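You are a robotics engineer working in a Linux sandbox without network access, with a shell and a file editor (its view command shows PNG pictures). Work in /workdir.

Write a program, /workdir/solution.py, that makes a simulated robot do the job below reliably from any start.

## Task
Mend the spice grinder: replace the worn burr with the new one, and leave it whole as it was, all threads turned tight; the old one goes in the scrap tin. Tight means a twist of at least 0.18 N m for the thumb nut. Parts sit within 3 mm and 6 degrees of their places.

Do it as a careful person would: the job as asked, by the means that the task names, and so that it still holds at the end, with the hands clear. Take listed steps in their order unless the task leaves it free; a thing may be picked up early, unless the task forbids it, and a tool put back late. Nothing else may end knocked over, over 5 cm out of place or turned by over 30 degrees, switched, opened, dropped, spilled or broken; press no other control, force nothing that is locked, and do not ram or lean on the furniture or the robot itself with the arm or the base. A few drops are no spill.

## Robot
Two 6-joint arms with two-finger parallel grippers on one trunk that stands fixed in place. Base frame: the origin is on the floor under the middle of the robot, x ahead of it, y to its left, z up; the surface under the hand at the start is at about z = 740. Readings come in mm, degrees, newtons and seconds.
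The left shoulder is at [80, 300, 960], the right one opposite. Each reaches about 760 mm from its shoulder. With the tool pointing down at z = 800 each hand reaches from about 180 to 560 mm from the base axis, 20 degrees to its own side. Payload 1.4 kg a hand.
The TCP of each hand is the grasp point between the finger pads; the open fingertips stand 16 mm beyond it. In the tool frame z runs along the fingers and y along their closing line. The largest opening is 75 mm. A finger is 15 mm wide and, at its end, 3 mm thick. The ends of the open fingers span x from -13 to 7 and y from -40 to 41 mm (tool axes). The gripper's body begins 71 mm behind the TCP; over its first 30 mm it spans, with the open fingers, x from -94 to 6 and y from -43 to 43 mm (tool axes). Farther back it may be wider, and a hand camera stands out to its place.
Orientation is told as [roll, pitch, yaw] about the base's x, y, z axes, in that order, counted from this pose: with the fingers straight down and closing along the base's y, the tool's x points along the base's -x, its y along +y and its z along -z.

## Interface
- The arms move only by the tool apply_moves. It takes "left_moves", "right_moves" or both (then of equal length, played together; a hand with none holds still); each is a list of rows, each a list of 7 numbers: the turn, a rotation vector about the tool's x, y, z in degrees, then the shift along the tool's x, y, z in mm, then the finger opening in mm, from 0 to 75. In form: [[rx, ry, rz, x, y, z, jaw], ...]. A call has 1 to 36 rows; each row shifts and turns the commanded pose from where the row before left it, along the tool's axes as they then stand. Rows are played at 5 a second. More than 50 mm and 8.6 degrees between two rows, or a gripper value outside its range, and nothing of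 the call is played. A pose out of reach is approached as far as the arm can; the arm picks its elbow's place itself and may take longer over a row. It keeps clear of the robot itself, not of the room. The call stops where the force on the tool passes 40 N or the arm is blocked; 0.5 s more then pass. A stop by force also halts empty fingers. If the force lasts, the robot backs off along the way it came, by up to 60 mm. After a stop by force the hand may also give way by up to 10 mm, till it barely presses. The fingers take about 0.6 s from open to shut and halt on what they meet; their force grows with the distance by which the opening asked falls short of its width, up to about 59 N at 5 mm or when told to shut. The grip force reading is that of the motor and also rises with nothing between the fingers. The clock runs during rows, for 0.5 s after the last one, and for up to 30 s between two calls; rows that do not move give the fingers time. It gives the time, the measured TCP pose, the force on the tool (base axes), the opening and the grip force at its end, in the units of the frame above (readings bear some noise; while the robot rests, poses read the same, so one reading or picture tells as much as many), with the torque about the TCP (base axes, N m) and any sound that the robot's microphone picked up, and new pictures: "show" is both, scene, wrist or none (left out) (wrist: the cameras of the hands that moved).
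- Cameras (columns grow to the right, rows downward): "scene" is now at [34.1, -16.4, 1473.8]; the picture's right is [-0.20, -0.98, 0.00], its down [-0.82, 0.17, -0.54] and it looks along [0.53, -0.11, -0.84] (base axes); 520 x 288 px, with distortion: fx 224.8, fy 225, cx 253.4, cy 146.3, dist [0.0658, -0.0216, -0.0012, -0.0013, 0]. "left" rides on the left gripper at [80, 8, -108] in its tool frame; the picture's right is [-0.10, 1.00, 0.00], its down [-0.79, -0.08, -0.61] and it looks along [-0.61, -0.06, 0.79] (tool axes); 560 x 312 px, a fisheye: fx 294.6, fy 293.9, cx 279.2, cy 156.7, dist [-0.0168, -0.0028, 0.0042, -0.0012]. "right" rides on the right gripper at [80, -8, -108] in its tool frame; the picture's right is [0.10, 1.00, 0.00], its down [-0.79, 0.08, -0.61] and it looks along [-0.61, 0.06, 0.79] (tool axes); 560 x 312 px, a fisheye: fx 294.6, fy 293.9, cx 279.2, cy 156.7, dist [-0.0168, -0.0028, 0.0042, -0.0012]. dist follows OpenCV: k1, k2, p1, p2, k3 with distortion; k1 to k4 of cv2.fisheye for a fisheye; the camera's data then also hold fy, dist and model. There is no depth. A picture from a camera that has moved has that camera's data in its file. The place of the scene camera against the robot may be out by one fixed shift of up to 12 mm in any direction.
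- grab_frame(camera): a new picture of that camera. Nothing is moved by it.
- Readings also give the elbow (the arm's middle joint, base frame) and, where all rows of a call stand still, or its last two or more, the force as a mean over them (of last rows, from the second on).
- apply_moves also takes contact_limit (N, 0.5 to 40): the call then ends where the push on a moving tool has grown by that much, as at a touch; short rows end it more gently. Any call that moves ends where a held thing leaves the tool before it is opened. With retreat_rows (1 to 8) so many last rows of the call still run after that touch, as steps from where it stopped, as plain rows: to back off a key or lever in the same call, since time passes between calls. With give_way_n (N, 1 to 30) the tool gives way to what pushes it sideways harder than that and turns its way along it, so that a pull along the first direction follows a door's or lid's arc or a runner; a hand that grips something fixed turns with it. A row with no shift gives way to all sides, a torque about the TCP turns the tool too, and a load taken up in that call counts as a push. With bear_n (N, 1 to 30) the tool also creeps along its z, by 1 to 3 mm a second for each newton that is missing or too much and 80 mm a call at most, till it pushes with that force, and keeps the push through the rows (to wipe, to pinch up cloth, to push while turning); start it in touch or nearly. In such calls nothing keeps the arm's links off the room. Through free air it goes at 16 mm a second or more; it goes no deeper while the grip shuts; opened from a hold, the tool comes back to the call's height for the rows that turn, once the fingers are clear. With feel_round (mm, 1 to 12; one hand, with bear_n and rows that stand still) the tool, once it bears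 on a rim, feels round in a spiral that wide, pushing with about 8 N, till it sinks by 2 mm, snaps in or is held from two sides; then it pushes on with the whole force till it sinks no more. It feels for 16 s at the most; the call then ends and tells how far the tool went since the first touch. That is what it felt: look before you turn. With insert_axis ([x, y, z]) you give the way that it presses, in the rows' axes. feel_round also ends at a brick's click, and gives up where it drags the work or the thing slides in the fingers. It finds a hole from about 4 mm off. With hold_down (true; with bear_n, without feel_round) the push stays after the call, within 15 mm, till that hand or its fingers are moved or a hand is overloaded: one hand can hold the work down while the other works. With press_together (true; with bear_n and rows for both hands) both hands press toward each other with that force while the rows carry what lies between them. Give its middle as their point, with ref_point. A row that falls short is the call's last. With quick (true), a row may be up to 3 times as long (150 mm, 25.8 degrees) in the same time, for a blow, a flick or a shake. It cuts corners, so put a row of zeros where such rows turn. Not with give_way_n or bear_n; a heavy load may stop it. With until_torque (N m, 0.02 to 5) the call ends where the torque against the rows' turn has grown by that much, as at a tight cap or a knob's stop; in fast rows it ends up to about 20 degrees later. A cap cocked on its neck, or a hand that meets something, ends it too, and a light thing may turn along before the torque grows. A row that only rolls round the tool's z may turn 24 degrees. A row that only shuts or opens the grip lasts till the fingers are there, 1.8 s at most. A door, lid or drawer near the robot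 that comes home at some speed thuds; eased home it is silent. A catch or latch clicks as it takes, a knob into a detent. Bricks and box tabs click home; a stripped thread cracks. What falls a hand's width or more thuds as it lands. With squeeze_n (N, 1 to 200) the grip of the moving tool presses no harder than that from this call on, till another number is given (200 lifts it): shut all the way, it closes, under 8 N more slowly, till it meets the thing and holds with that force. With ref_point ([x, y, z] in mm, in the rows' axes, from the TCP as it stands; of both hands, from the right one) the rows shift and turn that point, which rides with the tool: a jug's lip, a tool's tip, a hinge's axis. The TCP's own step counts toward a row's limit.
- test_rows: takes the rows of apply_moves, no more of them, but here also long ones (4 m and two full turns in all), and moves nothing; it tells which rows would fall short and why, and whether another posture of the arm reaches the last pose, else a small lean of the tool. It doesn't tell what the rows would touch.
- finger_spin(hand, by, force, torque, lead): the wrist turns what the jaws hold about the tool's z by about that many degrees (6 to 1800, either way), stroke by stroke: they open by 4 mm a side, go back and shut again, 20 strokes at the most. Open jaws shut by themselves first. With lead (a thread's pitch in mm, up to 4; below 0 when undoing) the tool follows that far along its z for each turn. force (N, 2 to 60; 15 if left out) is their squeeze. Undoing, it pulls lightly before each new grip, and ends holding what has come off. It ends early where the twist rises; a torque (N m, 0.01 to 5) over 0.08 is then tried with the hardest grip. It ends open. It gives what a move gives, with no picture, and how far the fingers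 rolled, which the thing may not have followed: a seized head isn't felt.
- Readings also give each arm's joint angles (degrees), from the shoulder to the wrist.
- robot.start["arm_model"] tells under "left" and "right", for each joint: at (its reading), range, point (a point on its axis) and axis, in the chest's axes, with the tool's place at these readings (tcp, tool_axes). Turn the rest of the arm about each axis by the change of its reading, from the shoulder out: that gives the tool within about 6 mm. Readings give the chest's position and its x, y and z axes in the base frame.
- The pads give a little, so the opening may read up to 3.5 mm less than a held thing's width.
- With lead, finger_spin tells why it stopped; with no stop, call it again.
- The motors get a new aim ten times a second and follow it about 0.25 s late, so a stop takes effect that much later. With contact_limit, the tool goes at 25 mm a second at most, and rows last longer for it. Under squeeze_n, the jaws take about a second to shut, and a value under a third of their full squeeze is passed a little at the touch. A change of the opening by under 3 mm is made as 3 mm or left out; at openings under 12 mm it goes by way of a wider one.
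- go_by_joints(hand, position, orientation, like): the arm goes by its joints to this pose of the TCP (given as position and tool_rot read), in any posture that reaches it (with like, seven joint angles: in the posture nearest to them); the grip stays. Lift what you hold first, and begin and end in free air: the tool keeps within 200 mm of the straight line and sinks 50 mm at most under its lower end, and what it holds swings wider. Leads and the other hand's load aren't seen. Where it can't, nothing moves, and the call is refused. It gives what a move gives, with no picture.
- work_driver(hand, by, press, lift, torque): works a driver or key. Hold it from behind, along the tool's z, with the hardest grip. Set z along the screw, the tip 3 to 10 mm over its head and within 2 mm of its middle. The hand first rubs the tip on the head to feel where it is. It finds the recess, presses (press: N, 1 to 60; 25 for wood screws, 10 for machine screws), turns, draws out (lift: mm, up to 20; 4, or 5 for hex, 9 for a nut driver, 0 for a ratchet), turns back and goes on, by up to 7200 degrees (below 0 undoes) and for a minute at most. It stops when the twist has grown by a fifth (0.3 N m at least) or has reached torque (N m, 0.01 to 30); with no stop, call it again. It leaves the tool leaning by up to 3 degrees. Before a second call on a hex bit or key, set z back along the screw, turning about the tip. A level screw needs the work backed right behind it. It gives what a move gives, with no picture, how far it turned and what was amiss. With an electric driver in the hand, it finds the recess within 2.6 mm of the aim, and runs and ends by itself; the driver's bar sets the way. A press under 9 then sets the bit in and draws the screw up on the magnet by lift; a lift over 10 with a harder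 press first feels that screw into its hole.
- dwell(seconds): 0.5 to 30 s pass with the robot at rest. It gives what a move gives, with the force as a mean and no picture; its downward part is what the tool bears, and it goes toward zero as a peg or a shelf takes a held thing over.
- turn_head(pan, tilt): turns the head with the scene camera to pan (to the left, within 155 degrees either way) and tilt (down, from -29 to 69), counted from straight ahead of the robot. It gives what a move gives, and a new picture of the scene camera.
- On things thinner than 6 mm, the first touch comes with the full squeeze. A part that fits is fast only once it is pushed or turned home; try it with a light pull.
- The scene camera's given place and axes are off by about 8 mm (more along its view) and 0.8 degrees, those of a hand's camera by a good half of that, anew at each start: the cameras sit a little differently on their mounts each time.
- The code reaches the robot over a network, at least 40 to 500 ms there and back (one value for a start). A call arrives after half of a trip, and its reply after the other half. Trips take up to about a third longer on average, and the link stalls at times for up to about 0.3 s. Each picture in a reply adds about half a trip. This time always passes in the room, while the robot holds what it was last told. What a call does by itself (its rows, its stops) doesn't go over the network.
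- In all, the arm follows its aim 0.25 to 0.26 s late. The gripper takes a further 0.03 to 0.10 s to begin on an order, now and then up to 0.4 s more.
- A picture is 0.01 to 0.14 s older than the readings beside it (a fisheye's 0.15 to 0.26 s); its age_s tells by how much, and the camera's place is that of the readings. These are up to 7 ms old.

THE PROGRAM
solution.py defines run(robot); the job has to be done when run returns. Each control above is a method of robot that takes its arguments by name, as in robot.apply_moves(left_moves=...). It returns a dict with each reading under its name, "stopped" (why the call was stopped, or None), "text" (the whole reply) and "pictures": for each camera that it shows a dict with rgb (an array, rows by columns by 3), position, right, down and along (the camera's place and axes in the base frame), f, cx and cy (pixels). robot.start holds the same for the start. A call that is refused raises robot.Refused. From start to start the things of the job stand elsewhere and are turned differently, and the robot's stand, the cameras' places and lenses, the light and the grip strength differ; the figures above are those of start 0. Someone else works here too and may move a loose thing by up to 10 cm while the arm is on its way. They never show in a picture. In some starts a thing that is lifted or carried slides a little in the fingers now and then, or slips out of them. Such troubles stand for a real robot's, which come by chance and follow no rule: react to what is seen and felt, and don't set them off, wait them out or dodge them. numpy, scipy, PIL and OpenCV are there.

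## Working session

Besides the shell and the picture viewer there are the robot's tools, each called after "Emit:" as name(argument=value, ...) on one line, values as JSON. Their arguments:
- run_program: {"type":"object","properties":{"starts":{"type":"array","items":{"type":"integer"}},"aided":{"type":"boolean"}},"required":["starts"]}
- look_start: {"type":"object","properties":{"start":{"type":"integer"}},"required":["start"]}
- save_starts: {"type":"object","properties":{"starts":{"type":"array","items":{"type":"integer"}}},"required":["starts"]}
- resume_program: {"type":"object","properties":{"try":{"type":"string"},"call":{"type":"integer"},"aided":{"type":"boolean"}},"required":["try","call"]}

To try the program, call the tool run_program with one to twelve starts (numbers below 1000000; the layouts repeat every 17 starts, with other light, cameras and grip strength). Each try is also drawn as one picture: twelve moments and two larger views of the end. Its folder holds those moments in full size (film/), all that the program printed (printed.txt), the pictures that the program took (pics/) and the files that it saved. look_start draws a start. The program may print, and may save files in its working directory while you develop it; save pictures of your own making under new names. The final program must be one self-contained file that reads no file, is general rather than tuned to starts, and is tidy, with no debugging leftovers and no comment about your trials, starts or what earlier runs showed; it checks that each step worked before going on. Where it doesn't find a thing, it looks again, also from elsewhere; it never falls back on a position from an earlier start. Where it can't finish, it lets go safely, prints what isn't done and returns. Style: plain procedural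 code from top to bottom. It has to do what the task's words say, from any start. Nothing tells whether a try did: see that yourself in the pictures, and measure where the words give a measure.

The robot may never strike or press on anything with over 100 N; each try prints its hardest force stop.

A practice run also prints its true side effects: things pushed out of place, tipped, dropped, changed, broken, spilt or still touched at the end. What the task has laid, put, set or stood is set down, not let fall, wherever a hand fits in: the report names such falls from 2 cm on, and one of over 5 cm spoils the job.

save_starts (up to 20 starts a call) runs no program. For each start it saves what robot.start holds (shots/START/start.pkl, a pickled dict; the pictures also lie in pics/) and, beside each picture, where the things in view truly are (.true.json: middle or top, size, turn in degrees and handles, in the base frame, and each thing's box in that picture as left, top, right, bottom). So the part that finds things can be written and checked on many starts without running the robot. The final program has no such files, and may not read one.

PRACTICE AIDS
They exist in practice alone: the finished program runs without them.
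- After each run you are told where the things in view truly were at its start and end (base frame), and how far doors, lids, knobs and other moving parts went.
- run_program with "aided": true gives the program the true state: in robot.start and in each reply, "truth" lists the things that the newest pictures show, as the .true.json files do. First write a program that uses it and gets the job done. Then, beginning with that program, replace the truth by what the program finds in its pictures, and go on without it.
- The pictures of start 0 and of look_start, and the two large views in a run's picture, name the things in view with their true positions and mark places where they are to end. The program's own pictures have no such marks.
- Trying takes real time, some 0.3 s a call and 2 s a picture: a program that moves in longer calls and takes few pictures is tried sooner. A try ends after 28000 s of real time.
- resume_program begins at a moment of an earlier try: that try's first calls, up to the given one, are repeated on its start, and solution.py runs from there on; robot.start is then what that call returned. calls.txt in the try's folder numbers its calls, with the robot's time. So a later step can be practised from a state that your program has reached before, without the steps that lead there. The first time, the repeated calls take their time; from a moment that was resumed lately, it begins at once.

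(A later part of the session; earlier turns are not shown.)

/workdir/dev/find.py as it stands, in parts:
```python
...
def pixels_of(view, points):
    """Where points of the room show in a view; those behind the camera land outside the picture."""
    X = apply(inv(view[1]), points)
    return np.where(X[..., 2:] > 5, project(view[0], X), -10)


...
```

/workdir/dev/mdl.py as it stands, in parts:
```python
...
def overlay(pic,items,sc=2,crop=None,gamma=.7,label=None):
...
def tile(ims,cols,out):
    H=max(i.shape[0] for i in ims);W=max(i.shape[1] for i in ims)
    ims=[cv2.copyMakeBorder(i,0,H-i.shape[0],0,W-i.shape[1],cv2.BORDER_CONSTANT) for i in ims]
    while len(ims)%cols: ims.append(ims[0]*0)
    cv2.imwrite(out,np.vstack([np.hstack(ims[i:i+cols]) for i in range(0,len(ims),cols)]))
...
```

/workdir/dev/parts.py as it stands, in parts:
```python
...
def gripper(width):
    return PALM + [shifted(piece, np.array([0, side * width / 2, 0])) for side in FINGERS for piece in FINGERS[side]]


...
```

Emit:
resume_program(try="015_start14", call=424, aided=true)

```text
start 14: the program ran to its end; ended at 1290 s after 255 calls; force stops 0; side effects: sm nut is still touched; picture: runs/016_start14/film.png
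truly, at the start (base frame, mm): spice grinder base middle [494.0, -136.0, 828.0], turned -121.0 degrees; new burr middle [559.0, -442.0, 762.0], turned 9.0 degrees; grinding ring middle [499.0, -139.0, 827.0], turned -121.0 degrees; brass hopper middle [499.0, -139.0, 855.0], turned -121.0 degrees; grinder crank middle [482.0, -168.0, 910.0], turned -121.0 degrees; thumb nut middle [499.0, -139.0, 914.0], turned -121.0 degrees; scrap tin top [629.0, 153.0, 744.0], turned -106.0 degrees; spares board middle [575.0, -412.0, 745.0], turned -97.0 degrees; scrap tin middle [629.0, 153.0, 754.0], turned -106.0 degrees
truly, at the end (base frame, mm): spice grinder base middle [494.0, -136.0, 828.0], turned -121.0 degrees; new burr middle [500.0, -139.0, 824.0], turned 46.0 degrees; grinding ring middle [500.0, -139.0, 827.0], turned -140.0 degrees; brass hopper middle [500.0, -139.0, 855.0], turned -120.0 degrees; grinder crank middle [482.0, -169.0, 908.0], turned -121.0 degrees; thumb nut middle [495.0, -140.0, 925.0], turned -114.0 degrees; worn burr middle [630.0, 157.0, 756.0], turned -99.0 degrees; scrap tin top [629.0, 153.0, 744.0], turned -106.0 degrees; scrap tin middle [629.0, 153.0, 754.0], turned -106.0 degrees; spares board middle [575.0, -412.0, 745.0], turned -97.0 degrees; spice grinder leaflet middle [848.0, -50.0, 873.0], turned -86.0 degrees
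```

```bash
cd /workdir/runs; grep "EXP" 016_start14/log.txt | sed 's/right_joint.*right joints allow/../' | cut -c1-520
```

```text
EXP own 1.5 0 down [ 0.84 -0.89  3.95] [0.14 0.06 5.13] [0.52 0.5  5.49] [499.0, -139.0, 920.0]
EXP own 1.5 0 stir [0.83 0.75 4.89] [4.22 1.25 2.33] [0.58 0.63 5.45] [499.0, -139.0, 920.0]
EXP own 1.5 180 down [0.15 1.6  4.07] [ 1.08 -0.01  2.06] [0.69 0.58 5.4 ] [499.0, -139.0, 920.0]
EXP own 1.5 180 stir [-0.07  3.19  5.21] [ 3.46  0.41 -0.88] [0.79 0.66 5.37] [499.0, -139.0, 920.0]
EXP own 2.5 90 down [0.68 3.48 8.57] [ 0.41 -0.61  2.76] [1.63 2.01 8.93] [500.0, -138.0, 924.0]
EXP own 2.5 90 stir [0.6  2.88 8.65] [-0.28 -0.91 -0.3 ] [1.3  1.27 8.15] [499.0, -138.0, 923.0]
EXP own 2.5 270 down [0.76 0.15 4.91] [1.43 1.04 3.83] [0.88 0.57 5.33] [499.0, -139.0, 920.0]
EXP own 2.5 270 stir [0.25 2.09 6.05] [3.34 1.03 0.32] [0.81 0.6  5.46] [499.0, -139.0, 920.0]
EXP own 2.5 0 down [4.01 0.61 8.97] [-2.67 -1.33  3.28] [3.39 2.06 9.76] [501.0, -138.0, 925.0]
EXP own 2.5 0 stir [ 5.42  4.14 10.49] [3.52 0.6  0.84] [5.5  3.51 9.86] [503.0, -136.0, 925.0]
EXP own 2.5 180 down [0.45 2.32 5.41] [3.23 1.26 4.55] [0.73 0.61 5.38] [499.0, -139.0, 920.0]
EXP own 2.5 180 stir [-0.08  3.16  6.47] [ 2.11  0.   -2.06] [0.76 0.67 5.47] [499.0, -139.0, 920.0]
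EXP text None ['t: 1085.9', 'right_position: [497.2, -135.9, 933.2]', 'right_tool_rot: [1.7, -35.3, 18.6]', 'right_contact_force: [-5.2, -1.3, 9.9]', 'right_mean force: [-5.36, -1.69, 9.15]', 'right_ft_torque: [-0.02, 0.16, -0.05]', 'right_grip_width: 24.4', 'right_finger_force: 33.1', '.. a turn about the tool's z of: [120.0, -120.0]", 'the right tool went since the first touch: [-0.8, -0.2, -4.0]']
EXP builtin 1.5 0 feel [1.16 2.43 3.52] [-5.36 -1.69  9.15] [0.96 0.68 5.21] [499.0, -139.0, 920.0] aim-read [-0.54  1.47  3.19 -0.41 -0.56 -0.02]
EXP builtin 1.5 0 rest [1.   2.32 3.78] [-5.17 -2.42 10.93]
EXP builtin 1.5 0 up [1.75 2.49 9.51] [-5.31 -2.27 -3.45] aim-read [-1.74  1.07 33.59  0.13 -1.65 -0.  ]
EXP joints 1092.0 None aim-read [ 1.7   0.8   5.9   0.08 -0.5   0.04]
EXP text None ['t: 1138.7', 'right_position: [497.7, -138.5, 933.5]', 'right_tool_rot: [0.9, -37.1, 19.3]', 'right_contact_force: [-1.7, -0.2, 9.3]', 'right_mean force: [-4.19, -1.24, 8.97]', 'right_ft_torque: [-0.11, 0.23, 0.06]', 'right_grip_width: 24.4', 'right_finger_force: 33.4', '.. a turn about the tool's z of: [120.0, -120.0]", 'the right tool went since the first touch: [0.2, 0.0, -0.3]']
EXP builtin 1.5 180 feel [ 2.17 -0.24  4.66] [-4.19 -1.24  8.97] [1.64 0.77 5.19] [499.0, -139.0, 920.0] aim-read [ 0.78 -0.31  9.26 -0.96  1.41 -0.53]
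EXP builtin 1.5 180 rest [ 2.21 -0.13  4.55] [-1.5   0.3   8.68]
EXP builtin 1.5 180 up [-3.35 -2.59 10.27] [-3.21 -0.39 -2.94] aim-read [ 5.38  1.79 39.56 -0.11 -1.05 -0.42]
EXP joints 1144.8 None aim-read [ 1.4  -0.3   4.8   0.02 -0.31 -0.06]
EXP text stopped in row 2 (right hand): it sank and bears again, or is held from two sides; the commanded pose is now the measured one ['t: 1173.0', 'right_position: [510.3, -129.6, 929.3]', 'right_tool_rot: [1.9, -40.9, 18.9]', 'right_contact_force: [-1.0, -0.8, 2.7]', 'right_mean force: [-0.21, 0.07, 4.67]', 'right_ft_torque: [-0.01, 0.03, -0.01]', 'right_grip_width: 24.4', 'right_finger_force: 32.9', '.. a turn about the tool's z of: [120.0, -120.0]", 'the right tool went since the first touch: [3.2, 1.4, -5.4]'
EXP builtin 2.5 90 feel [14.92  9.47 -0.2 ] [-0.21  0.07  4.67] [15.66  8.18  0.27] [513.0, -131.0, 915.0] aim-read [-5.69 -2.21 22.09 -0.73  2.79  0.32]
EXP builtin 2.5 90 rest [15.16  9.34  0.04] [-0.61 -0.31  0.5 ]
EXP builtin 2.5 90 up [ 8.32  7.09 14.01] [ 0.11 -0.16 -3.81] aim-read [ 0.11 -0.21 43.89  0.16  0.46  0.28]
EXP joints 1179.0 None aim-read [ 2.1   0.8   6.3   0.2  -0.57 -0.  ]
EXP text None ['t: 1216.5', 'right_position: [497.9, -139.2, 936.3]', 'right_tool_rot: [1.1, -39.3, 19.2]', 'right_contact_force: [-1.2, 0.7, 8.5]', 'right_mean force: [-4.16, -0.63, 9.07]', 'right_ft_torque: [-0.03, 0.2, 0.07]', 'right_grip_width: 24.4', 'right_finger_force: 32.8', '.. a turn about the tool's z of: [120.0, -120.0]", 'the right tool went since the first touch: [0.2, 0.0, -0.5]']
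EXP builtin 2.5 270 feel [ 1.94 -0.8   7.22] [-4.16 -0.63  9.07] [-0.36 -0.26  6.03] [499.0, -139.0, 920.0] aim-read [-2.02 -4.61  4.9  -2.2   2.45 -1.11]
EXP builtin 2.5 270 rest [ 0.27 -1.51  4.63] [-1.47  1.02  8.93]
EXP builtin 2.5 270 up [-3.61 -5.52 10.53] [-2.13  0.06 -2.18] aim-read [ 0.98 -1.11 35.1  -1.01  0.43 -0.72]
EXP joints 1222.5 None aim-read [ 1.1  -0.8   4.7  -0.12 -0.15 -0.12]
EXP text stopped in row 2 (right hand): it sank and bears again, or is held from two sides; the commanded pose is now the measured one ['t: 1244.6', 'right_position: [497.7, -135.6, 937.4]', 'right_tool_rot: [1.2, -45.8, 19.1]', 'right_contact_force: [-1.1, 0.4, 2.3]', 'right_mean force: [-3.19, -1.34, 8.72]', 'right_ft_torque: [-0.03, 0.05, -0.01]', 'right_grip_width: 24.4', 'right_finger_force: 33.5', '.. a turn about the tool's z of: [120.0, -120.0]", 'the right tool went since the first touch: [-0.3, 0.1, -5.2]
EXP builtin 2.5 0 feel [3.88 0.83 5.8 ] [-3.19 -1.34  8.72] [2.55 1.3  6.21] [499.0, -139.0, 921.0] aim-read [ 2.42  1.06 -0.51 -2.55  5.36 -0.3 ]
EXP builtin 2.5 0 rest [3.08 0.66 6.85] [-1.04 -0.4   0.7 ]
EXP builtin 2.5 0 up [-5.39 -3.1  22.72] [-0.43 -0.37 -3.68] aim-read [10.02  4.46 19.49 -1.66  3.02 -0.22]
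EXP joints 1250.6 None aim-read [ 2.    0.7   7.    0.2  -0.57 -0.  ]
EXP text None ['t: 1283.8', 'right_position: [499.3, -134.6, 934.4]', 'right_tool_rot: [2.2, -42.6, 18.6]', 'right_contact_force: [-1.2, -0.8, 9.9]', 'right_mean force: [-3.96, -1.58, 8.85]', 'right_ft_torque: [-0.1, 0.21, -0.13]', 'right_grip_width: 24.4', 'right_finger_force: 33.6', '.. a turn about the tool's z of: [120.0, -120.0]", 'the right tool went since the first touch: [0.1, 0.0, -0.5]']
EXP builtin 2.5 180 feel [1.22 3.27 3.8 ] [-3.96 -1.58  8.85] [2.09 1.04 5.16] [500.0, -139.0, 920.0] aim-read [ 0.96 -2.37  8.86 -1.16  3.34  0.32]
EXP builtin 2.5 180 rest [1.04 3.13 4.14] [-0.89 -0.29 10.1 ]
EXP builtin 2.5 180 up [-3.58  1.29 10.13] [-1.18 -0.72 -1.81] aim-read [ 4.66 -0.77 38.96 -0.24  1.12  0.34]
EXP joints 1289.8 None aim-read [-0.1   0.3   5.    0.07  0.02  0.06]
```

```bash
cd /workdir/runs && awk '/===== 06/,/===== 07/' 015_start6/log.txt | grep -v "   try\|travel" | cut -c1-180; echo; awk '/===== 06/,/===== 07/' 015_start12/log.txt | grep -v "   try\|travel" | cut -c1-180; grep "recognise new burr" 015_start*/log.txt | cut -c1-140
```

```text
===== 06 new burr t 586.7 view 76 bias [-0.27 -0.45  0.16 -0.39 -0.32 -0.26]
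CHECKPOINT 06_new_burr call 295
  choose new burr cost 0 pitch 45 side 0 0 22 lean 45
  part new burr 77 0.26 [ 1.33  2.98  1.09 -0.19 -0.08 -0.09]
TROUBLE 597.0 ('the new burr is not where it was', 'new burr')
  recognise board 0.56 [ 526.82 -445.24  733.24] [0.04 0.05 1.  ] -238
  recognise board 0.56 [ 528.11 -447.39  740.1 ] [ 0.01 -0.01  1.  ] -236
  recognise new burr 0.64 [ 494.76 -507.28  746.92] [-0.42 -0.23  0.88] -150
  recognise new burr 0.51 [ 494.84 -507.3   754.46] [-0.47 -0.04  0.88] -172
  choose new burr cost 33 pitch 46 side 30 0 22 lean 18
  part new burr 88 0.4 [ 3.69 -3.48 -4.79  1.23 -0.4   6.04]
  part new burr 89 0.62 [-0.66  1.04  0.44  2.22  0.01 12.45]
  settle 2 [-0.52  0.43 -0.19]
  part new burr 90 0.64 [-0.01  0.51  0.    0.16  0.1   1.18]
663.5 gripped w 31.3 30.0 F [-2.2, 3.34, 1.97] T [-0.05, -0.02, -0.01] ['stops so far: 1, the hardest at 40 N'] base [453, -232, 828] y-95 t0 | new burr [491, -509, 759] y-104 t30
  lift [-3.91  2.85 -3.86  0.59  0.83  0.01]
  grip 91 0.72 [ 0.03  0.21 -0.02 -0.03 -0.01  0.  ] w 31.3
  parking [511.21 -84.56 762.63] cost -10 pitch 17 side 0 margin 20
  grip 92 0.75 [ 0.38 -0.03 -0.33  0.01  0.08 -0.01] w 31.3
  settle 1 [ 0.66 -0.3   2.18]
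680.1 down w 31.3 30.3 F [-0.25, -0.39, 3.13] T [-0.06, 0.14, -0.02] ['stops so far: 1, the hardest at 40 N'] base [453, -232, 828] y-95 t0 | new burr [513, -86, 752] y-105 t0
  part new burr 93 0.77 [ 1.17 -2.83  1.8   0.21  0.05  0.08]
  choose new burr cost 10 pitch 35 side 0 0 22 lean 35
  part new burr 94 0.74 [-1.09 -0.   -1.44  0.09 -0.07 -0.35]
  part new burr 95 0.7 [ 0.03  0.16 -0.01  0.09 -0.14  0.19]
  settle 5 [-1.6  -0.77 -1.7 ]
  part new burr 96 0.62 [-0.1  -0.03  0.74  0.37 -0.32  0.11]
701.5 gripped w 31.3 31.0 F [-3.46, -1.25, 2.25] T [0.04, 0.03, 0.05] ['stops so far: 1, the hardest at 40 N'] base [453, -232, 828] y-95 t0 | new burr [514, -87, 752] y-105 t0
  lift [-0.77 -3.37 -4.56 -0.78  0.27 -0.09]
  grip 97 0.62 [ 0.34  0.06  0.01 -0.11 -0.03  0.05] w 31.3
  parking [364.22  96.8  758.97] cost -4 pitch 35 side 0 margin 10
  grip 98 0.64 [ 0.23  0.05 -0.36 -0.1  -0.36  0.06] w 31.3
  settle 0 [1.04 0.74 2.02]
715.3 down w 31.3 30.5 F [-2.9, -3.69, 6.85] T [-0.19, 0.1, 0.01] ['stops so far: 1, the hardest at 40 N'] base [453, -232, 828] y-95 t0 | new burr [367, 99, 752] y-78 t1
  part new burr 99 0.62 [-0.19  1.25  2.65  0.14  0.02 -0.12]
  choose new burr cost 0 pitch 45 side 0 0 22 lean 45
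  part new burr 100 0.57 [-1.25 -0.56 -1.55  0.33  0.12  0.08]
  part new burr 101 0.59 [ 0.2   1.29  0.12 -0.07  0.05  0.12]
  settle 5 [0.24 0.89 2.12]
  part new burr 102 0.66 [ 1.4  -0.64  1.85 -0.1   0.11 -0.04]
736.7 gripped w 31.2 31.1 F [0.35, 0.2, -1.32] T [0.03, 0.0, -0.01] ['stops so far: 1, the hardest at 40 N'] base [453, -232, 828] y-95 t0 | new burr [366, 100, 752] y-79 t0
  lift [ 4.29 -3.17 -2.53 -0.98 -1.13  0.55]
  grip 103 0.52 [0.3  0.06 0.1  0.01 0.01 0.02] w 31.2
  grip 104 0.68 [ 0.06  0.09 -0.41 -0.06 -0.39  0.08] w 31.2
  grinder 104 0.73 [ 0.5  -2.01  0.03 -0.19  0.04 -0.13]
  hover [-10.96   1.49   8.35   0.45   0.59   1.28]
  settle 0 [ 0.08 -0.39 -0.03]
  grip 105 0.64 [ 0.02  0.   -0.14 -0.02 -0.3   0.03] w 31.2
  grinder 105 0.76 [ 1.21 -2.46  0.   -0.17 -0.06 -0.2 ]
  hover [-0.45  0.12  0.09  0.81 -0.43 -1.42]
  sink 0 92.0 [-1.45  0.99 -5.41  0.07  0.25  0.36] [-0.6   0.26  2.02]
  sink 0 77.0 [-0.09 -0.49 -5.27 -0.2   0.42 -0.25] [-0.02  0.22  2.16]
  sink 0 62.0 [ 0.09  1.04 -2.95 -0.    0.34  0.39] [-0.6   0.79  2.55]
  sink 0 47.0 [ 0.02  0.25 -4.56  0.07  0.24 -0.37] [-1.03  0.2   2.4 ]
  sink 0 32.0 [-0.09  1.23 -4.25  0.08  0.15  0.36] [-0.61  0.64  2.66]
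  sink 0 17.0 [-0.1   0.39 -4.59 -0.12  0.53  0.02] [-1.    0.57  2.66]
  sink 0 2.0 [ 0.03  1.03 -1.59  0.2   0.06  0.1 ] [-4.14  0.18  8.02]
764.3 down w 31.2 30.7 F [-4.14, 0.18, 8.02] T [-0.2, 0.22, -0.04] ['stops so far: 1, the hardest at 40 N'] base [453, -232, 828] y-95 t0 | new burr [460, -233, 824] y-124 t0
  grinder 106 0.73 [ 0.23 -0.71  1.8   0.01  0.19 -0.16]
  on shaft new burr 0.62 [-0.07 -0.27  0.5   0.49  0.08  0.12]
772.3 fitted w 46.2 0.1 F [0.05, 0.67, -2.92] T [0.01, -0.09, -0.02] ['stops so far: 1, the hardest at 40 N'] base [453, -232, 828] y-95 t0 | new burr [460, -233, 824] y-124 t0 | r
===== 07 ring t 772.3 view 106 bias [ 0.14  0.42 -0.68  2.6  -0.01 -1.43]

===== 06 new burr t 614.1 view 81 bias [ 0.3   1.36 -2.51  2.62 -0.16 -0.06]
CHECKPOINT 06_new_burr call 284
  choose new burr cost 79 pitch -4 side -35 0 22 lean 115
  part new burr 82 0.44 [-0.1   1.72 -1.79  0.24  0.03  0.3 ]
  part new burr 83 0.41 [ 0.21 -1.15 -1.47  0.09  0.07 -0.6 ]
  settle 5 [0.77 0.5  3.64]
  part new burr 84 0.41 [-1.47 -3.46 -0.91 -0.02  0.07 -1.03]
641.3 gripped w 31.8 34.3 F [0.89, 0.1, 12.49] T [-0.01, -0.07, 0.03]  base [381, -228, 828] y-85 t0 | new burr [411, -564, 752] y-39 t0
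  lift [ 3.13 -0.44 -1.31 -0.43 -0.56  0.65]
  grip 85 0.51 [-1.38  0.42  0.79  0.24  9.77  0.46] w 31.8
  parking [ 344.3  -446.87  768.88] cost 316 pitch 46 side 0 margin 30
  grip 86 0.43 [-0.07  0.21 -0.17 -0.01  0.06  0.01] w 31.8
  settle 1 [ 1.39 -0.07 -0.96]
657.7 down w 31.8 33.2 F [-0.94, -0.89, 4.17] T [0.03, 0.09, 0.05]  base [381, -228, 828] y-85 t0 | new burr [347, -447, 760] y18 t51
  recognise board 0.5 [ 460.33 -463.05  734.73] [0.06 0.02 1.  ] -268
  recognise board 0.57 [ 460.18 -464.45  739.61] [-0.   -0.01  1.  ] -266
  recognise new burr 0.71 [ 362.01 -460.66  738.07] [-0.03  0.01  1.  ] 8
  recognise new burr 0.71 [ 365.16 -462.    740.28] [-0.01  0.01  1.  ] -3
  choose new burr cost 0 pitch 45 side 0 0 22 lean 45
  part new burr 97 0.49 [ 0.05  0.    1.46  0.06  0.03 -0.07]
  part new burr 98 0.51 [-0.89 -0.77 -0.04 -0.01 -0.01  0.44]
  settle 5 [0.66 0.28 0.14]
  part new burr 99 0.6 [ 0.03  0.25  0.47 -0.34 -0.28  0.44]
728.0 gripped w 31.4 34.1 F [0.21, 0.15, 2.83] T [0.09, 0.04, -0.01]  base [381, -228, 828] y-85 t0 | new burr [363, -459, 752] y-8 t0
  lift [ 3.14 -3.16  3.43 -0.27 -0.17 -0.43]
  grip 100 0.67 [ 0.84  0.04  0.13  0.07 -0.34 -0.07] w 31.4
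  grip 101 0.71 [ 0.12  0.01  0.09  0.1   0.03 -0.12] w 31.4
  grinder 101 0.72 [ 0.95  0.93  0.8   0.04 -0.05  0.02]
  hover [-6.25  5.31 12.71  0.52  0.14  0.83]
  settle 5 [-0.25  0.23 -0.34]
  grip 102 0.66 [ 0.05 -0.02 -0.08  0.1   0.01 -0.12] w 31.4
  grinder 102 0.78 [ 1.3  -0.94  0.28 -0.04  0.    0.02]
  hover [-0.86  1.83  0.19  0.24 -0.34  0.73]
  settle 3 [-0.66  0.01 -1.04]
  grip 103 0.7 [ 0.01 -0.04 -0.04  0.09 -0.05 -0.11] w 31.4
  grinder 103 0.82 [ 1.3  -0.42  0.63 -0.    0.01 -0.01]
  hover [-0.73 -0.46 -1.36 -0.34 -0.33  0.22]
  sink 0 92.0 [ 0.42  1.23 -1.79  0.23  0.02  0.15] [-0.06  0.59  2.27]
  sink 0 77.0 [ 0.55 -0.93 -3.02 -0.17  0.13  0.  ] [-0.56  0.82  2.39]
  sink 0 62.0 [ 0.21  0.31 -2.71  0.05  0.18 -0.29] [-0.39 -0.43  2.22]
  sink 0 47.0 [-0.29 -0.03 -3.95  0.16  0.    0.08] [-0.32  0.82  2.42]
  sink 0 32.0 [ 0.42  0.41 -4.07 -0.02 -0.14  0.17] [-0.42 -0.51  2.69]
  sink 0 17.0 [ 0.17  0.34 -3.32  0.17  0.01 -0.22] [ 0.07 -0.02  2.73]
  sink 0 2.0 [ 0.43  1.67 -1.65  0.09 -0.01  0.41] [-2.33 -0.72  6.64]
768.1 down w 31.4 34.2 F [-2.33, -0.72, 6.64] T [0.04, 0.11, -0.02]  base [381, -228, 828] y-85 t0 | new burr [388, -228, 824] y32 t0
  grinder 104 0.75 [ 0.55  0.88  1.39 -0.02  0.11  0.01]
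  on shaft new burr 0.59 [ 0.   -0.39  0.48  0.03 -0.14  0.26]
776.2 fitted w 46.2 0.1 F [-0.08, -0.61, -3.07] T [0.04, -0.03, -0.02]  base [380, -228, 828] y-86 t0 | new burr [387, -228, 824] y32 t0 | ring [341, 76, 755] y-45 t0 | hopper [348
===== 07 ring t 776.2 view 104 bias [ 0.61  0.27 -1.16  1.04  0.42 -0.02]
015_start1/log.txt:  recognise new burr 0.63 [ 416.22 -466.87  745.72] [ 0.05 -0.46  0.89] -82
015_start1/log.txt:  recognise new burr 0.65 [ 416.06 -468.4   748.05] [-0.04 -0.43  0.9 ] -97
015_start12/log.txt:  recognise new burr 0.65 [ 474.14 -513.23  755.44] [ 0.5  -0.87  0.  ] -60
015_start12/log.txt:  recognise new burr 0.1 [ 461.81 -501.85  738.86] [0.   0.01 1.  ] 0
015_start12/log.txt:  recognise new burr 0.64 [ 410.75 -565.65  738.39] [-0.01  0.01  1.  ] 0
015_start12/log.txt:  recognise new burr 0.57 [ 408.21 -560.56  755.5 ] [ 0.24 -0.84 -0.49] -75
015_start12/log.txt:  recognise new burr 0.71 [ 362.01 -460.66  738.07] [-0.03  0.01  1.  ] 8
015_start12/log.txt:  recognise new burr 0.71 [ 365.16 -462.    740.28] [-0.01  0.01  1.  ] -3
015_start14/log.txt:  recognise new burr 0.6 [ 563.76 -446.16  739.32] [0.   0.01 1.  ] 0
015_start14/log.txt:  recognise new burr 0.54 [ 561.48 -442.25  748.31] [-0.02 -0.02  1.  ] 1
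015_start4/log.txt:  recognise new burr 0.63 [ 437.04 -513.81  748.99] [ 0.01 -0.    1.  ] 1
015_start4/log.txt:  recognise new burr 0.27 [ 445.44 -463.5   760.97] [-0.9  -0.07 -0.43] -175
015_start4/log.txt:  recognise new burr 0.55 [ 503.   -493.54  740.96] [0.   0.01 1.  ] 0
015_start4/log.txt:  recognise new burr 0.58 [ 498.84 -493.52  750.7 ] [-0.01 -0.01  1.  ] 0
015_start6/log.txt:  recognise new burr 0.6 [ 491.08 -501.22  760.77] [ 0.14 -0.87 -0.48] -80
015_start6/log.txt:  recognise new burr 0.5 [ 493.51 -510.97  748.18] [-0.04 -0.05  1.  ] 4
015_start6/log.txt:  recognise new burr 0.64 [ 494.76 -507.28  746.92] [-0.42 -0.23  0.88] -150
015_start6/log.txt:  recognise new burr 0.51 [ 494.84 -507.3   754.46] [-0.47 -0.04  0.88] -172
015_start8/log.txt:  recognise new burr 0.74 [ 606.85 -541.07  755.18] [-1.   -0.01  0.01] -179
015_start8/log.txt:  recognise new burr 0.64 [ 607.2  -545.23  750.65] [-0.02  0.01  1.  ] -1
```

```bash
cd /workdir && cat dev/c5.py dev/mdl.py; grep -n -B11 "recognise new burr 0.57" runs/015_start12/log.txt | cut -c1-150; grep -n -B11 "recognise new burr 0.5 " runs/015_start6/log.txt | cut -c1-150; grep -n "===== 01" runs/015_start{6,12}/log.txt; ls runs/015_start12/o0[0-4]*.jpg | wc -l
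```

```text
import sys,glob,pickle,time,os,re
from way import *
import mdl
def V(run,n):
    d=pickle.load(open('%s/v%03d.pkl'%(run,n),'rb'));pic={k:v for k,v in d['pic'].items() if not isinstance(k,tuple)}
    return (pic,d['C'],[(gripper(d['width']),d['tool'])])
data=[]
for s,ns in ((0,(61,62,63,40)),(10,(62,63,64)),(4,(66,67,68))):
    run='/workdir/runs/013_start%d'%s
    _,_,arm,(bench,)=pickle.load(open(run+'/cp_on_ring.pkl','rb'))
    for n in ns:
        v=V(run,n);data.append(((v[0],v[1],v[2]+things(bench,['ring'])),bench.places['ring']))
def test(shape,out=None):
    r=[];ims=[]
    for v,P in data:
        T,share,_=search(shape,P,doubt([2,2,1],[.5,.5,2]),[v],tries=1000)
        r.append((share,T[2,3]-740,colour_match(shape,T,[v],[likeness(v,{STEEL})])[0]))
        if out:
            u=[559,311]-pixels_of(v,apply(T,[0,0,15]));ims.append(mdl.overlay(v[0],[(shape,T,v,(0,255,255))],sc=3,crop=(u[0]-65,u[1]-55,u[0]+65,u[1]+55)))
    if out: mdl.tile(ims[:6],3,out)
    return np.mean(r,0),np.min(r,0)
print(test(SHAPE['ring']))
for r1,z0,z1,h in ((21.3,28,29.5,18.1),(21,28,30,18.1),(21,27.5,29.5,18.1),(21.5,28.5,30,18.1),(21,28,30,17.5),(22,28.5,29.5,18.1)):
    sh=[lathe([(22.8,0),(22.8,z0)],OTHER,creases=False),lathe([(22.8,z0),(r1,z1)],STEEL,creases=False),hole(h,z1)]
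    print(r1,z0,z1,h,test(sh,'/tmp/a.png' if (z1,h,r1)==(30,18.1,21) else None))
from vis import *
FP=dict(x=7.1,t=2.8,fx=-5.2,fz=15.3,y1=7.5,z1=-11.4,y2=24.1,f1=-27,f2=-59,sz=-63.0,s0=35,s1=21)
def finger(sg,slider,P=FP):
    x=P['x'];mid=[(x,0,P['z1']),(x,P['y1'],P['z1']),(P['f1'],0,P['z1']),(P['f1'],2,P['z1'])]
    tip=[(x,0,16),(x,P['t'],16),(P['fx'],0,P['fz']),(P['fx'],2,P['fz'])]
    root=[(x,0,-51.4),(x,P['y2'],-51.4),(P['f2'],0,-51.4),(P['f2'],2,-51.4)]
    m=np.array([1,sg,1])
    out=[solid(np.array(tip+mid)*m,DARK,False),solid(np.array(mid+root)*m,DARK,False),solid(np.array([(a,b,c) for a in(7.2,-60) for b in(0,25) for c in(-51,-72)])*m,None)]
    if slider: out.append(solid(np.array([(a,b,c) for a in(7,-20) for b in(-P['s0'],P['s1']) for c in(P['sz'],-75)])*m,DARK,False))
    return out
def shifted(s,d):
    s=dict(s);d=np.array(d,float)
    for k in('a','b','middle'): s[k]=s[k]+d
    p=s['planes'].copy();p[:,3]-=p[:,:3]@d;s['planes']=p;return s
_F={}
def hand(h,w,P=FP):
    key=(h,tuple(P.values()))
    if key not in _F: _F[key]=[finger(sg,(sg<0)==(h=='right'),P) for sg in(1,-1)]+[block((-94,-45,-130),(6,45,-71.5),None)]
    a,b,c=_F[key]
    return [shifted(s,(0,w/2,0)) for s in a]+[shifted(s,(0,-w/2,0)) for s in b]+[c]
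al=unit([-0.609,0.06,0.791]);ri=unit([0.098,0.995,0]);ri=unit(ri-al*(ri@al));CR=frame([79.7,-7.8,-108.4],np.column_stack([ri,np.cross(al,ri),al]))
CL=np.diag([1.,-1,1,1])@CR@np.diag([-1.,1,1,1]);NOM={'right':CR,'left':CL}
def handeye(h,pic,w):
    T,sh,cov=search(hand(h,w),np.eye(4),doubt([6,4,7],.4),[(pic,NOM[h],[])],pivot=NOM[h][:3,3])
    return inv(T)@NOM[h],sh
GP=dict(foot=62,f0=2,f1=12,fr=3,box=50,top=56,t0=64,t1=72,tr=3,scr=44,col=27,c1=78,cyl=27,h1=106,rim=44,h2=134,h3=135,tube=10,u1=152,hub=10.5,u2=166,aw=6,a0=152,a1=157,ax=75,kx=68.5,kr=11.5,k1=188,k0=6,neck=8,n1=171,nr=13,n2=183)
def base_m(P):
    return [block((-P['foot'],-P['foot'],P['f0']),(P['foot'],P['foot'],P['f1']),GREEN,P['fr']),
      block((-P['box'],-P['box'],P['f1']-1),(P['box'],P['box'],P['t0']+1),OTHER,creases=False),
      block((-P['top'],-P['top'],P['t0']),(P['top'],P['top'],P['t1']),GREEN,P['tr']),
      lathe([(P['col'],P['t1']),(P['col'],P['c1'])],GREEN,creases=False),block((-8,-75,15),(8,-50,45),None)]+[lathe([(3.8,P['t1']),(3.5,P['t1']+1)],BRASS,(a*P['scr'],b*P['scr']),False,16) for a in(-1,1) for b in(-1,1)]
def hopper_m(P):
    return [lathe([(P['cyl'],P['c1']),(P['cyl'],P['h1'])],BRASS,creases=False),lathe([(P['cyl'],P['h1']),(P['rim'],P['h2'])],BRASS),lathe([(P['tube'],120),(P['tube'],P['u1'])],BRASS)]
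def crank_m(P):
    k=P['kr']
    return [block((-P['hub'],-P['hub'],P['u1']),(P['hub'],P['hub'],P['u2']),GREEN),block((5,-P['aw'],P['a0']),(P['ax'],P['aw'],P['a1']),GREEN,1.5),
      lathe([(P['k0'],P['a1']),(k-.7,P['k1']-14),(k,P['k1']-9),(k-.3,P['k1']-4),(k-2,P['k1']-1.2),(k-5,P['k1'])],None,(P['kx'],0),False,24)]
def nut_m(P):
    return [lathe([(P['neck'],P['u2']),(P['neck'],P['n1']+1)],BRASS,creases=False),lathe([(P['nr'],P['n1']),(P['nr'],P['n2'])],BRASS)]
def whole(P=GP): return base_m(P)+hopper_m(P)+crank_m(P)+nut_m(P)
def overlay(pic,items,sc=2,crop=None,gamma=.7,label=None):
    flip=pic['model']=='fisheye';H,W=pic['rgb'].shape[:2]
    im=(255*(pic['rgb'][:,:,::-1]/255.)**gamma).astype(np.uint8)
    if flip: im=im[::-1,::-1]
    im=cv2.resize(im,None,fx=sc,fy=sc,interpolation=cv2.INTER_CUBIC)
    for solids,T,view,col in items:
        m=visible(solids,T,view)
        if not len(m): continue
        u=in_picture(m,T,view)[0]
        if flip: u=[W-1,H-1]-u
        for p in (u+.5)*sc-.5: cv2.circle(im,(int(p[0]*16),int(p[1]*16)),10,col,-1,cv2.LINE_AA,4)
    if crop: im=im[int(crop[1]*sc):int(crop[3]*sc),int(crop[0]*sc):int(crop[2]*sc)].copy()
    if label: cv2.putText(im,label,(3,14),0,.5,(0,255,255),1)
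    return im
def tile(ims,cols,out):
    H=max(i.shape[0] for i in ims);W=max(i.shape[1] for i in ims)
    ims=[cv2.copyMakeBorder(i,0,H-i.shape[0],0,W-i.shape[1],cv2.BORDER_CONSTANT) for i in ims]
    while len(ims)%cols: ims.append(ims[0]*0)
    cv2.imwrite(out,np.vstack([np.hstack(ims[i:i+cols]) for i in range(0,len(ims),cols)]))
def diff(A,B):
    "shift and turn (outer axes) from B to A"
    return np.r_[A[:3,3]-B[:3,3],Rotation.from_matrix(A[:3,:3]@B[:3,:3].T).as_rotvec(degrees=True)]
153-  travel 20 820 0 [ 374.83 -538.45  820.19] 1 7 1
154-    try 0.79 -> share 0.36 all 0.54 [ 412.01 -569.3   745.79] [-0.18  0.3   0.94]
155-    try 0.79 -> share 0.30 all 0.48 [ 412.61 -569.79  745.4 ] [-0.31  0.34  0.89]
156-    try 0.79 -> share 0.39 all 0.56 [ 411.75 -569.26  745.93] [-0.15  0.31  0.94]
157-    try 0.77 -> share 0.31 all 0.48 [ 413.83 -568.85  744.67] [-0.43  0.13  0.89]
158-    try 0.77 -> share 0.30 all 0.47 [ 410.44 -571.23  743.55] [0.02 0.45 0.89]
159-    try 0.77 -> share 0.30 all 0.49 [ 413.17 -569.67  745.17] [-0.36  0.3   0.88]
160-    try 0.77 -> share 0.30 all 0.48 [ 412.64 -569.86  745.34] [-0.32  0.34  0.88]
161-    try 0.76 -> share 0.40 all 0.57 [ 408.21 -560.56  755.5 ] [ 0.24 -0.84 -0.49]
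162-    try 0.76 -> share 0.37 all 0.55 [ 411.7  -569.15  745.98] [-0.16  0.3   0.94]
163-    try 0.76 -> share 0.32 all 0.50 [ 414.78 -568.32  743.66] [-0.47  0.03  0.88]
164:  recognise new burr 0.57 [ 408.21 -560.56  755.5 ] [ 0.24 -0.84 -0.49] -75
130-  travel 20 828 0 [ 451.32 -490.01  828.23] 1 7 1
131-    try 0.71 -> share 0.33 all 0.46 [ 488.31 -509.39  757.84] [ 0.81 -0.36 -0.46]
132-    try 0.70 -> share 0.34 all 0.49 [ 493.5  -510.93  748.2 ] [-0.04 -0.05  1.  ]
133-    try 0.69 -> share 0.27 all 0.43 [ 499.11 -514.31  757.04] [-0.89  0.46 -0.03]
134-    try 0.69 -> share 0.26 all 0.42 [ 499.19 -514.18  756.95] [-0.89  0.46 -0.03]
135-    try 0.69 -> share 0.33 all 0.48 [ 494.08 -507.42  755.24] [-0.47  0.03  0.88]
136-    try 0.68 -> share 0.32 all 0.47 [ 496.38 -509.66  748.42] [-0.42 -0.27  0.87]
137-    try 0.68 -> share 0.31 all 0.46 [ 490.26 -504.66  760.97] [ 0.52 -0.7  -0.49]
138-    try 0.68 -> share 0.28 all 0.42 [ 501.63 -510.13  754.95] [-0.97  0.25  0.  ]
139-    try 0.68 -> share 0.35 all 0.48 [ 496.5  -509.36  748.05] [-0.4  -0.29  0.87]
140-    try 0.68 -> share 0.36 all 0.50 [ 493.51 -510.97  748.18] [-0.04 -0.05  1.  ]
141:  recognise new burr 0.5 [ 493.51 -510.97  748.18] [-0.04 -0.05  1.  ] 4
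runs/015_start6/log.txt:6:===== 01 nut t 8.6 view 3 bias [ 0.05 -0.44  0.06  0.09  0.18 -0.13]
runs/015_start12/log.txt:6:===== 01 nut t 10.6 view 3 bias [ 0.03 -0.22  0.   -0.02 -0.02 -0.06]
49
```

```bash
cd /workdir && cat > dev/c6.py <<'E'
import sys,glob,pickle,time,os,re
from see import *
import mdl
def D(run,n): return pickle.load(open('%s/v%03d.pkl'%(run,n),'rb'))
def V(run,n):
    d=D(run,n);pic={k:v for k,v in d['pic'].items() if not isinstance(k,tuple)}
    return (pic,d['C'],[(gripper(d['width']),d['tool'])])
if __name__=='__main__':
  for s,p in ((1,(416,-468,758)),(4,(499,-491,762)),(6,(491,-509,759)),(8,(601,-538,762)),(12,(411,-564,752)),(14,(559,-442,762))):
    run='/workdir/runs/015_start%d'%s;out=[]
    for n in range(4,110):
        if not os.path.exists('%s/v%03d.pkl'%(run,n)): break
        d=D(run,n);r=np.linalg.norm(d['tool'][:3,3]-p)
        if r<130: out.append((n,int(r),int(d['t'])))
    print(s,out)
E
cd dev && python3 c6.py
```

```text
1 [(23, 105, 97), (24, 71, 101), (25, 92, 104), (26, 80, 115), (27, 80, 119), (28, 78, 123), (80, 30, 599), (81, 24, 601), (82, 10, 611), (83, 44, 615)]
4 [(23, 81, 100), (24, 83, 105), (25, 85, 108), (26, 104, 118), (28, 122, 126), (33, 73, 155), (34, 72, 160), (35, 70, 163), (78, 31, 590), (79, 21, 593), (80, 10, 602), (81, 45, 607)]
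6 [(23, 106, 96), (24, 77, 100), (25, 95, 103), (26, 85, 114), (27, 83, 119), (28, 80, 122), (77, 34, 597), (82, 126, 621), (83, 71, 625), (84, 92, 628), (85, 83, 639), (86, 77, 644), (87, 76, 647), (88, 41, 654), (89, 19, 656), (90, 12, 661), (91, 41, 665)]
8 [(21, 110, 97), (22, 108, 101), (23, 116, 105), (24, 84, 117), (25, 78, 120), (26, 78, 123), (68, 32, 563), (69, 25, 566), (70, 10, 571), (71, 42, 577)]
12 [(21, 111, 99), (23, 124, 114), (24, 82, 118), (25, 98, 122), (30, 76, 150), (31, 82, 154), (32, 79, 158), (82, 35, 625), (83, 15, 627), (84, 11, 639), (85, 40, 644), (92, 107, 687), (97, 123, 715), (98, 117, 717), (99, 117, 726), (100, 122, 730)]
14 [(21, 83, 95), (22, 64, 100), (23, 72, 103), (24, 74, 114), (25, 75, 119), (26, 69, 122), (69, 31, 588), (70, 20, 590), (71, 10, 592), (72, 40, 597)]
```

```bash
cd /workdir/dev && cat > c7.py <<'E'
from c6 import *
CASES=[(1,(26,27,28),(416,-468,758)),(4,(33,34,35),(499,-491,762)),(6,(26,27,28),(491,-509,759)),(6,(85,86,87),(491,-509,759)),(8,(24,25,26),(601,-538,762)),(12,(30,31,32),(411,-564,752)),(14,(24,25,26),(559,-442,762))]
if __name__=='__main__':
    ims=[]
    for s,ns,p in CASES:
        for n in ns:
            v=V('/workdir/runs/015_start%d'%s,n);u=[559,311]-pixels_of(v,np.array(p,float))
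            ims.append(mdl.overlay(v[0],[],sc=2.2,crop=(max(u[0]-55,0),max(u[1]-45,0),u[0]+55,u[1]+45),gamma=1,label='%d v%d'%(s,n)))
    mdl.tile(ims,6,'/tmp/a.png')
E
python3 c7.py
```

```text
(no output)
```

View /tmp/a.png

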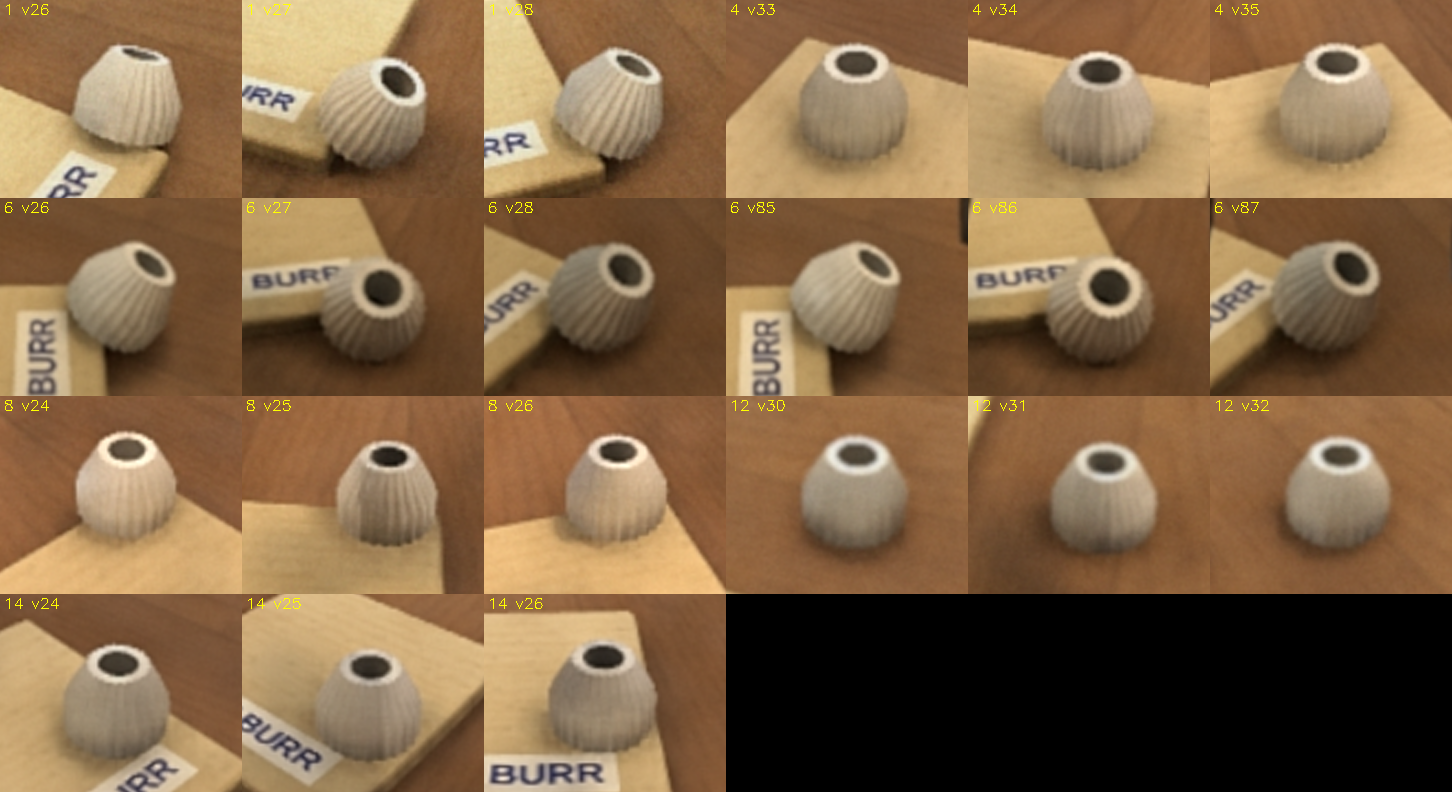

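```bash
cd /workdir/runs && for s in 8 14; do echo == $s; tail -n 22 013_start$s/log.txt | cut -c1-230; cat 013_start$s/printed.txt | tail -3 | cut -c1-300; done; ls -d 013*; for d in 013_start*; do echo $d $(tail -n1 $d/printed.txt | cut -c1-150); done
```

```text
== 8
  grip 45 0.79 [-2.71 -0.08 -0.88 -0.02  0.13  0.02] w 31.0
  tin 50 10 [621.6   51.97 767.55]
  travel 10 842.5471107056384 [621.6   51.97 822.55] 12
  grip 46 0.82 [-0.22  0.02  0.26  0.02 -0.07 -0.02] w 31.0
  settle 0 [-1.25 -0.68 -0.57 -0.03  0.49 -0.27]
492.4 in tin w 31.0 31.0 F [-8.23, -4.57, 2.51] T [-0.04, 0.1, -0.04]  base [477, -206, 828] y-125 t0 | worn burr [628, 53, 757] y-102 t5
===== new burr t 497.1 view 48 bias [ 0.07  0.26 -1.63  0.74  0.45 -0.05]
CHECKPOINT new_burr call 252
  travel 10 900.0 [ 560.01 -541.66  820.  ] 26
  travel 18 820.0 [ 573.78 -510.79  820.  ] 10
  travel 18 800.0 [ 563.47 -524.7   800.  ] 7
  part new burr 51 0.62 [ 4.88 -2.59  2.75  0.08 -0.11 -0.  ] [0.28 0.2  0.18 0.74 0.74 0.99]
===== on new burr t 512.4 view 51 bias [-0.04 -0.08 -1.95  0.14 -0.15  0.16]
CHECKPOINT on_new_burr call 258
  travel 18 786.1266553423815 [ 598.49 -540.74  802.05] 4
  part new burr 52 0.68 [-1.42  0.75  0.24 -0.12 -0.12  0.2 ] [0.58 0.26 0.3  0.46 0.48 1.97]
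  part new burr 53 0.64 [-0.82  0.19  0.02 -0.15 -0.09  0.12] [0.63 0.28 0.2  0.45 0.45 1.97]
  settle 6 [ 1.14 -0.2   0.35  0.19 -0.34 -0.07]
  part new burr 54 0.72 [-0.79 -2.14  1.14 -0.04 -0.08  0.01] [0.58 0.27 0.14 0.44 0.43 1.  ]
533.1 gripped w 31.9 31.2 F [1.95, -0.62, -1.62] T [-0.04, 0.0, -0.01]  base [477, -206, 828] y-125 t0 | new burr [601, -539, 762] y40 t0
  grip 55 0.7 [ 0.41 -0.02 -0.15  0.03 -0.18 -0.05] w 31.9
STOPPED stopped in row 7 (right hand): the held thing left the tool; the commanded pose is now the measured one  0.0 | right_joint angles: [-24.1, 55.8, 0.0, 73.1, 9.4, 89.3, 6.0] | right_elbow: [278.0, -396.9, 1108.0] | right joi
  File "/workdir/dev/job.py", line 53, in check_held
    raise Trouble("the %s has left the fingers" % arm.held)
arm.Trouble: the new burr has left the fingers
== 14
  nut 0.72 [-0.18  0.13 10.3  -0.17 -0.06  0.  ]
  grip 25 0.69 [-0.04 -0.    0.13  0.04  0.14 -0.02] w 24.6
  spot [404.72 -10.75 740.  ] 45.75941364190775
  travel 18 966.0620352124843 [401.78 -13.25 786.06] 18
  grip 26 0.8 [-0.04  0.07 -0.01  0.06  0.03 -0.04] w 24.6
311.4 down w 24.6 33.8 F [0.22, -0.08, 3.25] T [-0.05, 0.06, 0.01]  base [494, -136, 828] y-121 t0 | nut [405, -12, 749] y-96 t0
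  part nut 27 0.7 [ 0.3   1.1   0.9   0.06 -0.07 -0.01] [0.57 0.54 0.53 0.47 0.46 1.98]
===== off crank t 315.9 view 27 bias [ 0.01 -0.   -0.32  0.25  0.02 -0.32]
CHECKPOINT off_crank call 140
  travel 18 951.3381844873635 [ 495.29 -134.17  944.4 ] 18
  grinder 28 0.72 [ 0.51 -2.45  0.28 -0.03 -0.08 -0.06]
  grinder 29 0.67 [ 0.84 -2.38  0.25 -0.04 -0.14 -0.05]
  settle 6 [ 0.82  0.08 -0.01  0.06 -0.37 -0.3 ]
337.9 gripped w 21.4 31.3 F [3.38, 1.57, 1.62] T [0.05, 0.01, 0.04]  base [494, -136, 828] y-121 t0 | crank [481, -169, 909] y-121 t4
  lift [ 2.44 -1.4  -2.23 -0.29 -0.61 -0.09]
  lift [ 0.35  0.97 -0.69 -0.16 -0.23 -0.35]
  lift [-3.05 -2.21 -2.08 -0.64  0.92  0.24]
  settle 3 [-0.54  1.38 -2.48  0.19  0.15  0.09]
  grip 30 0.85 [ 1.34  0.55  0.24 -1.58 -0.05  2.13] w 21.4
  spot [ 409.15 -275.59  740.  ] 46.09070585439767
  travel 18 970.2741170896314 [ 404.86 -275.46  790.27] 15
STOPPED stopped in row 13 (right hand): the held thing left the tool; the commanded pose is now the measured one t_joint angles: [5.6, 7.3, 0.0, 132.8, 8.9, 92.8, 1.2] | right_elbow: [113.2, -295.0, 1221.9] | right joints allow a 
  File "/workdir/dev/job.py", line 53, in check_held
    raise Trouble("the %s has left the fingers" % arm.held)
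arm.Trouble: the crank has left the fingers
013_start0
013_start10
013_start14
013_start2
013_start4
013_start5
013_start8
013_start9
013_start0
013_start10
013_start14 arm.Trouble: the crank has left the fingers
013_start2 arm.Trouble: the fingers missed the ring
013_start4 arm.Trouble: the grinder is not where it was
013_start5 arm.Trouble: there is no clear way for the hand
013_start8 arm.Trouble: the new burr has left the fingers
013_start9 arm.Trouble: there is no clear way for the hand
```

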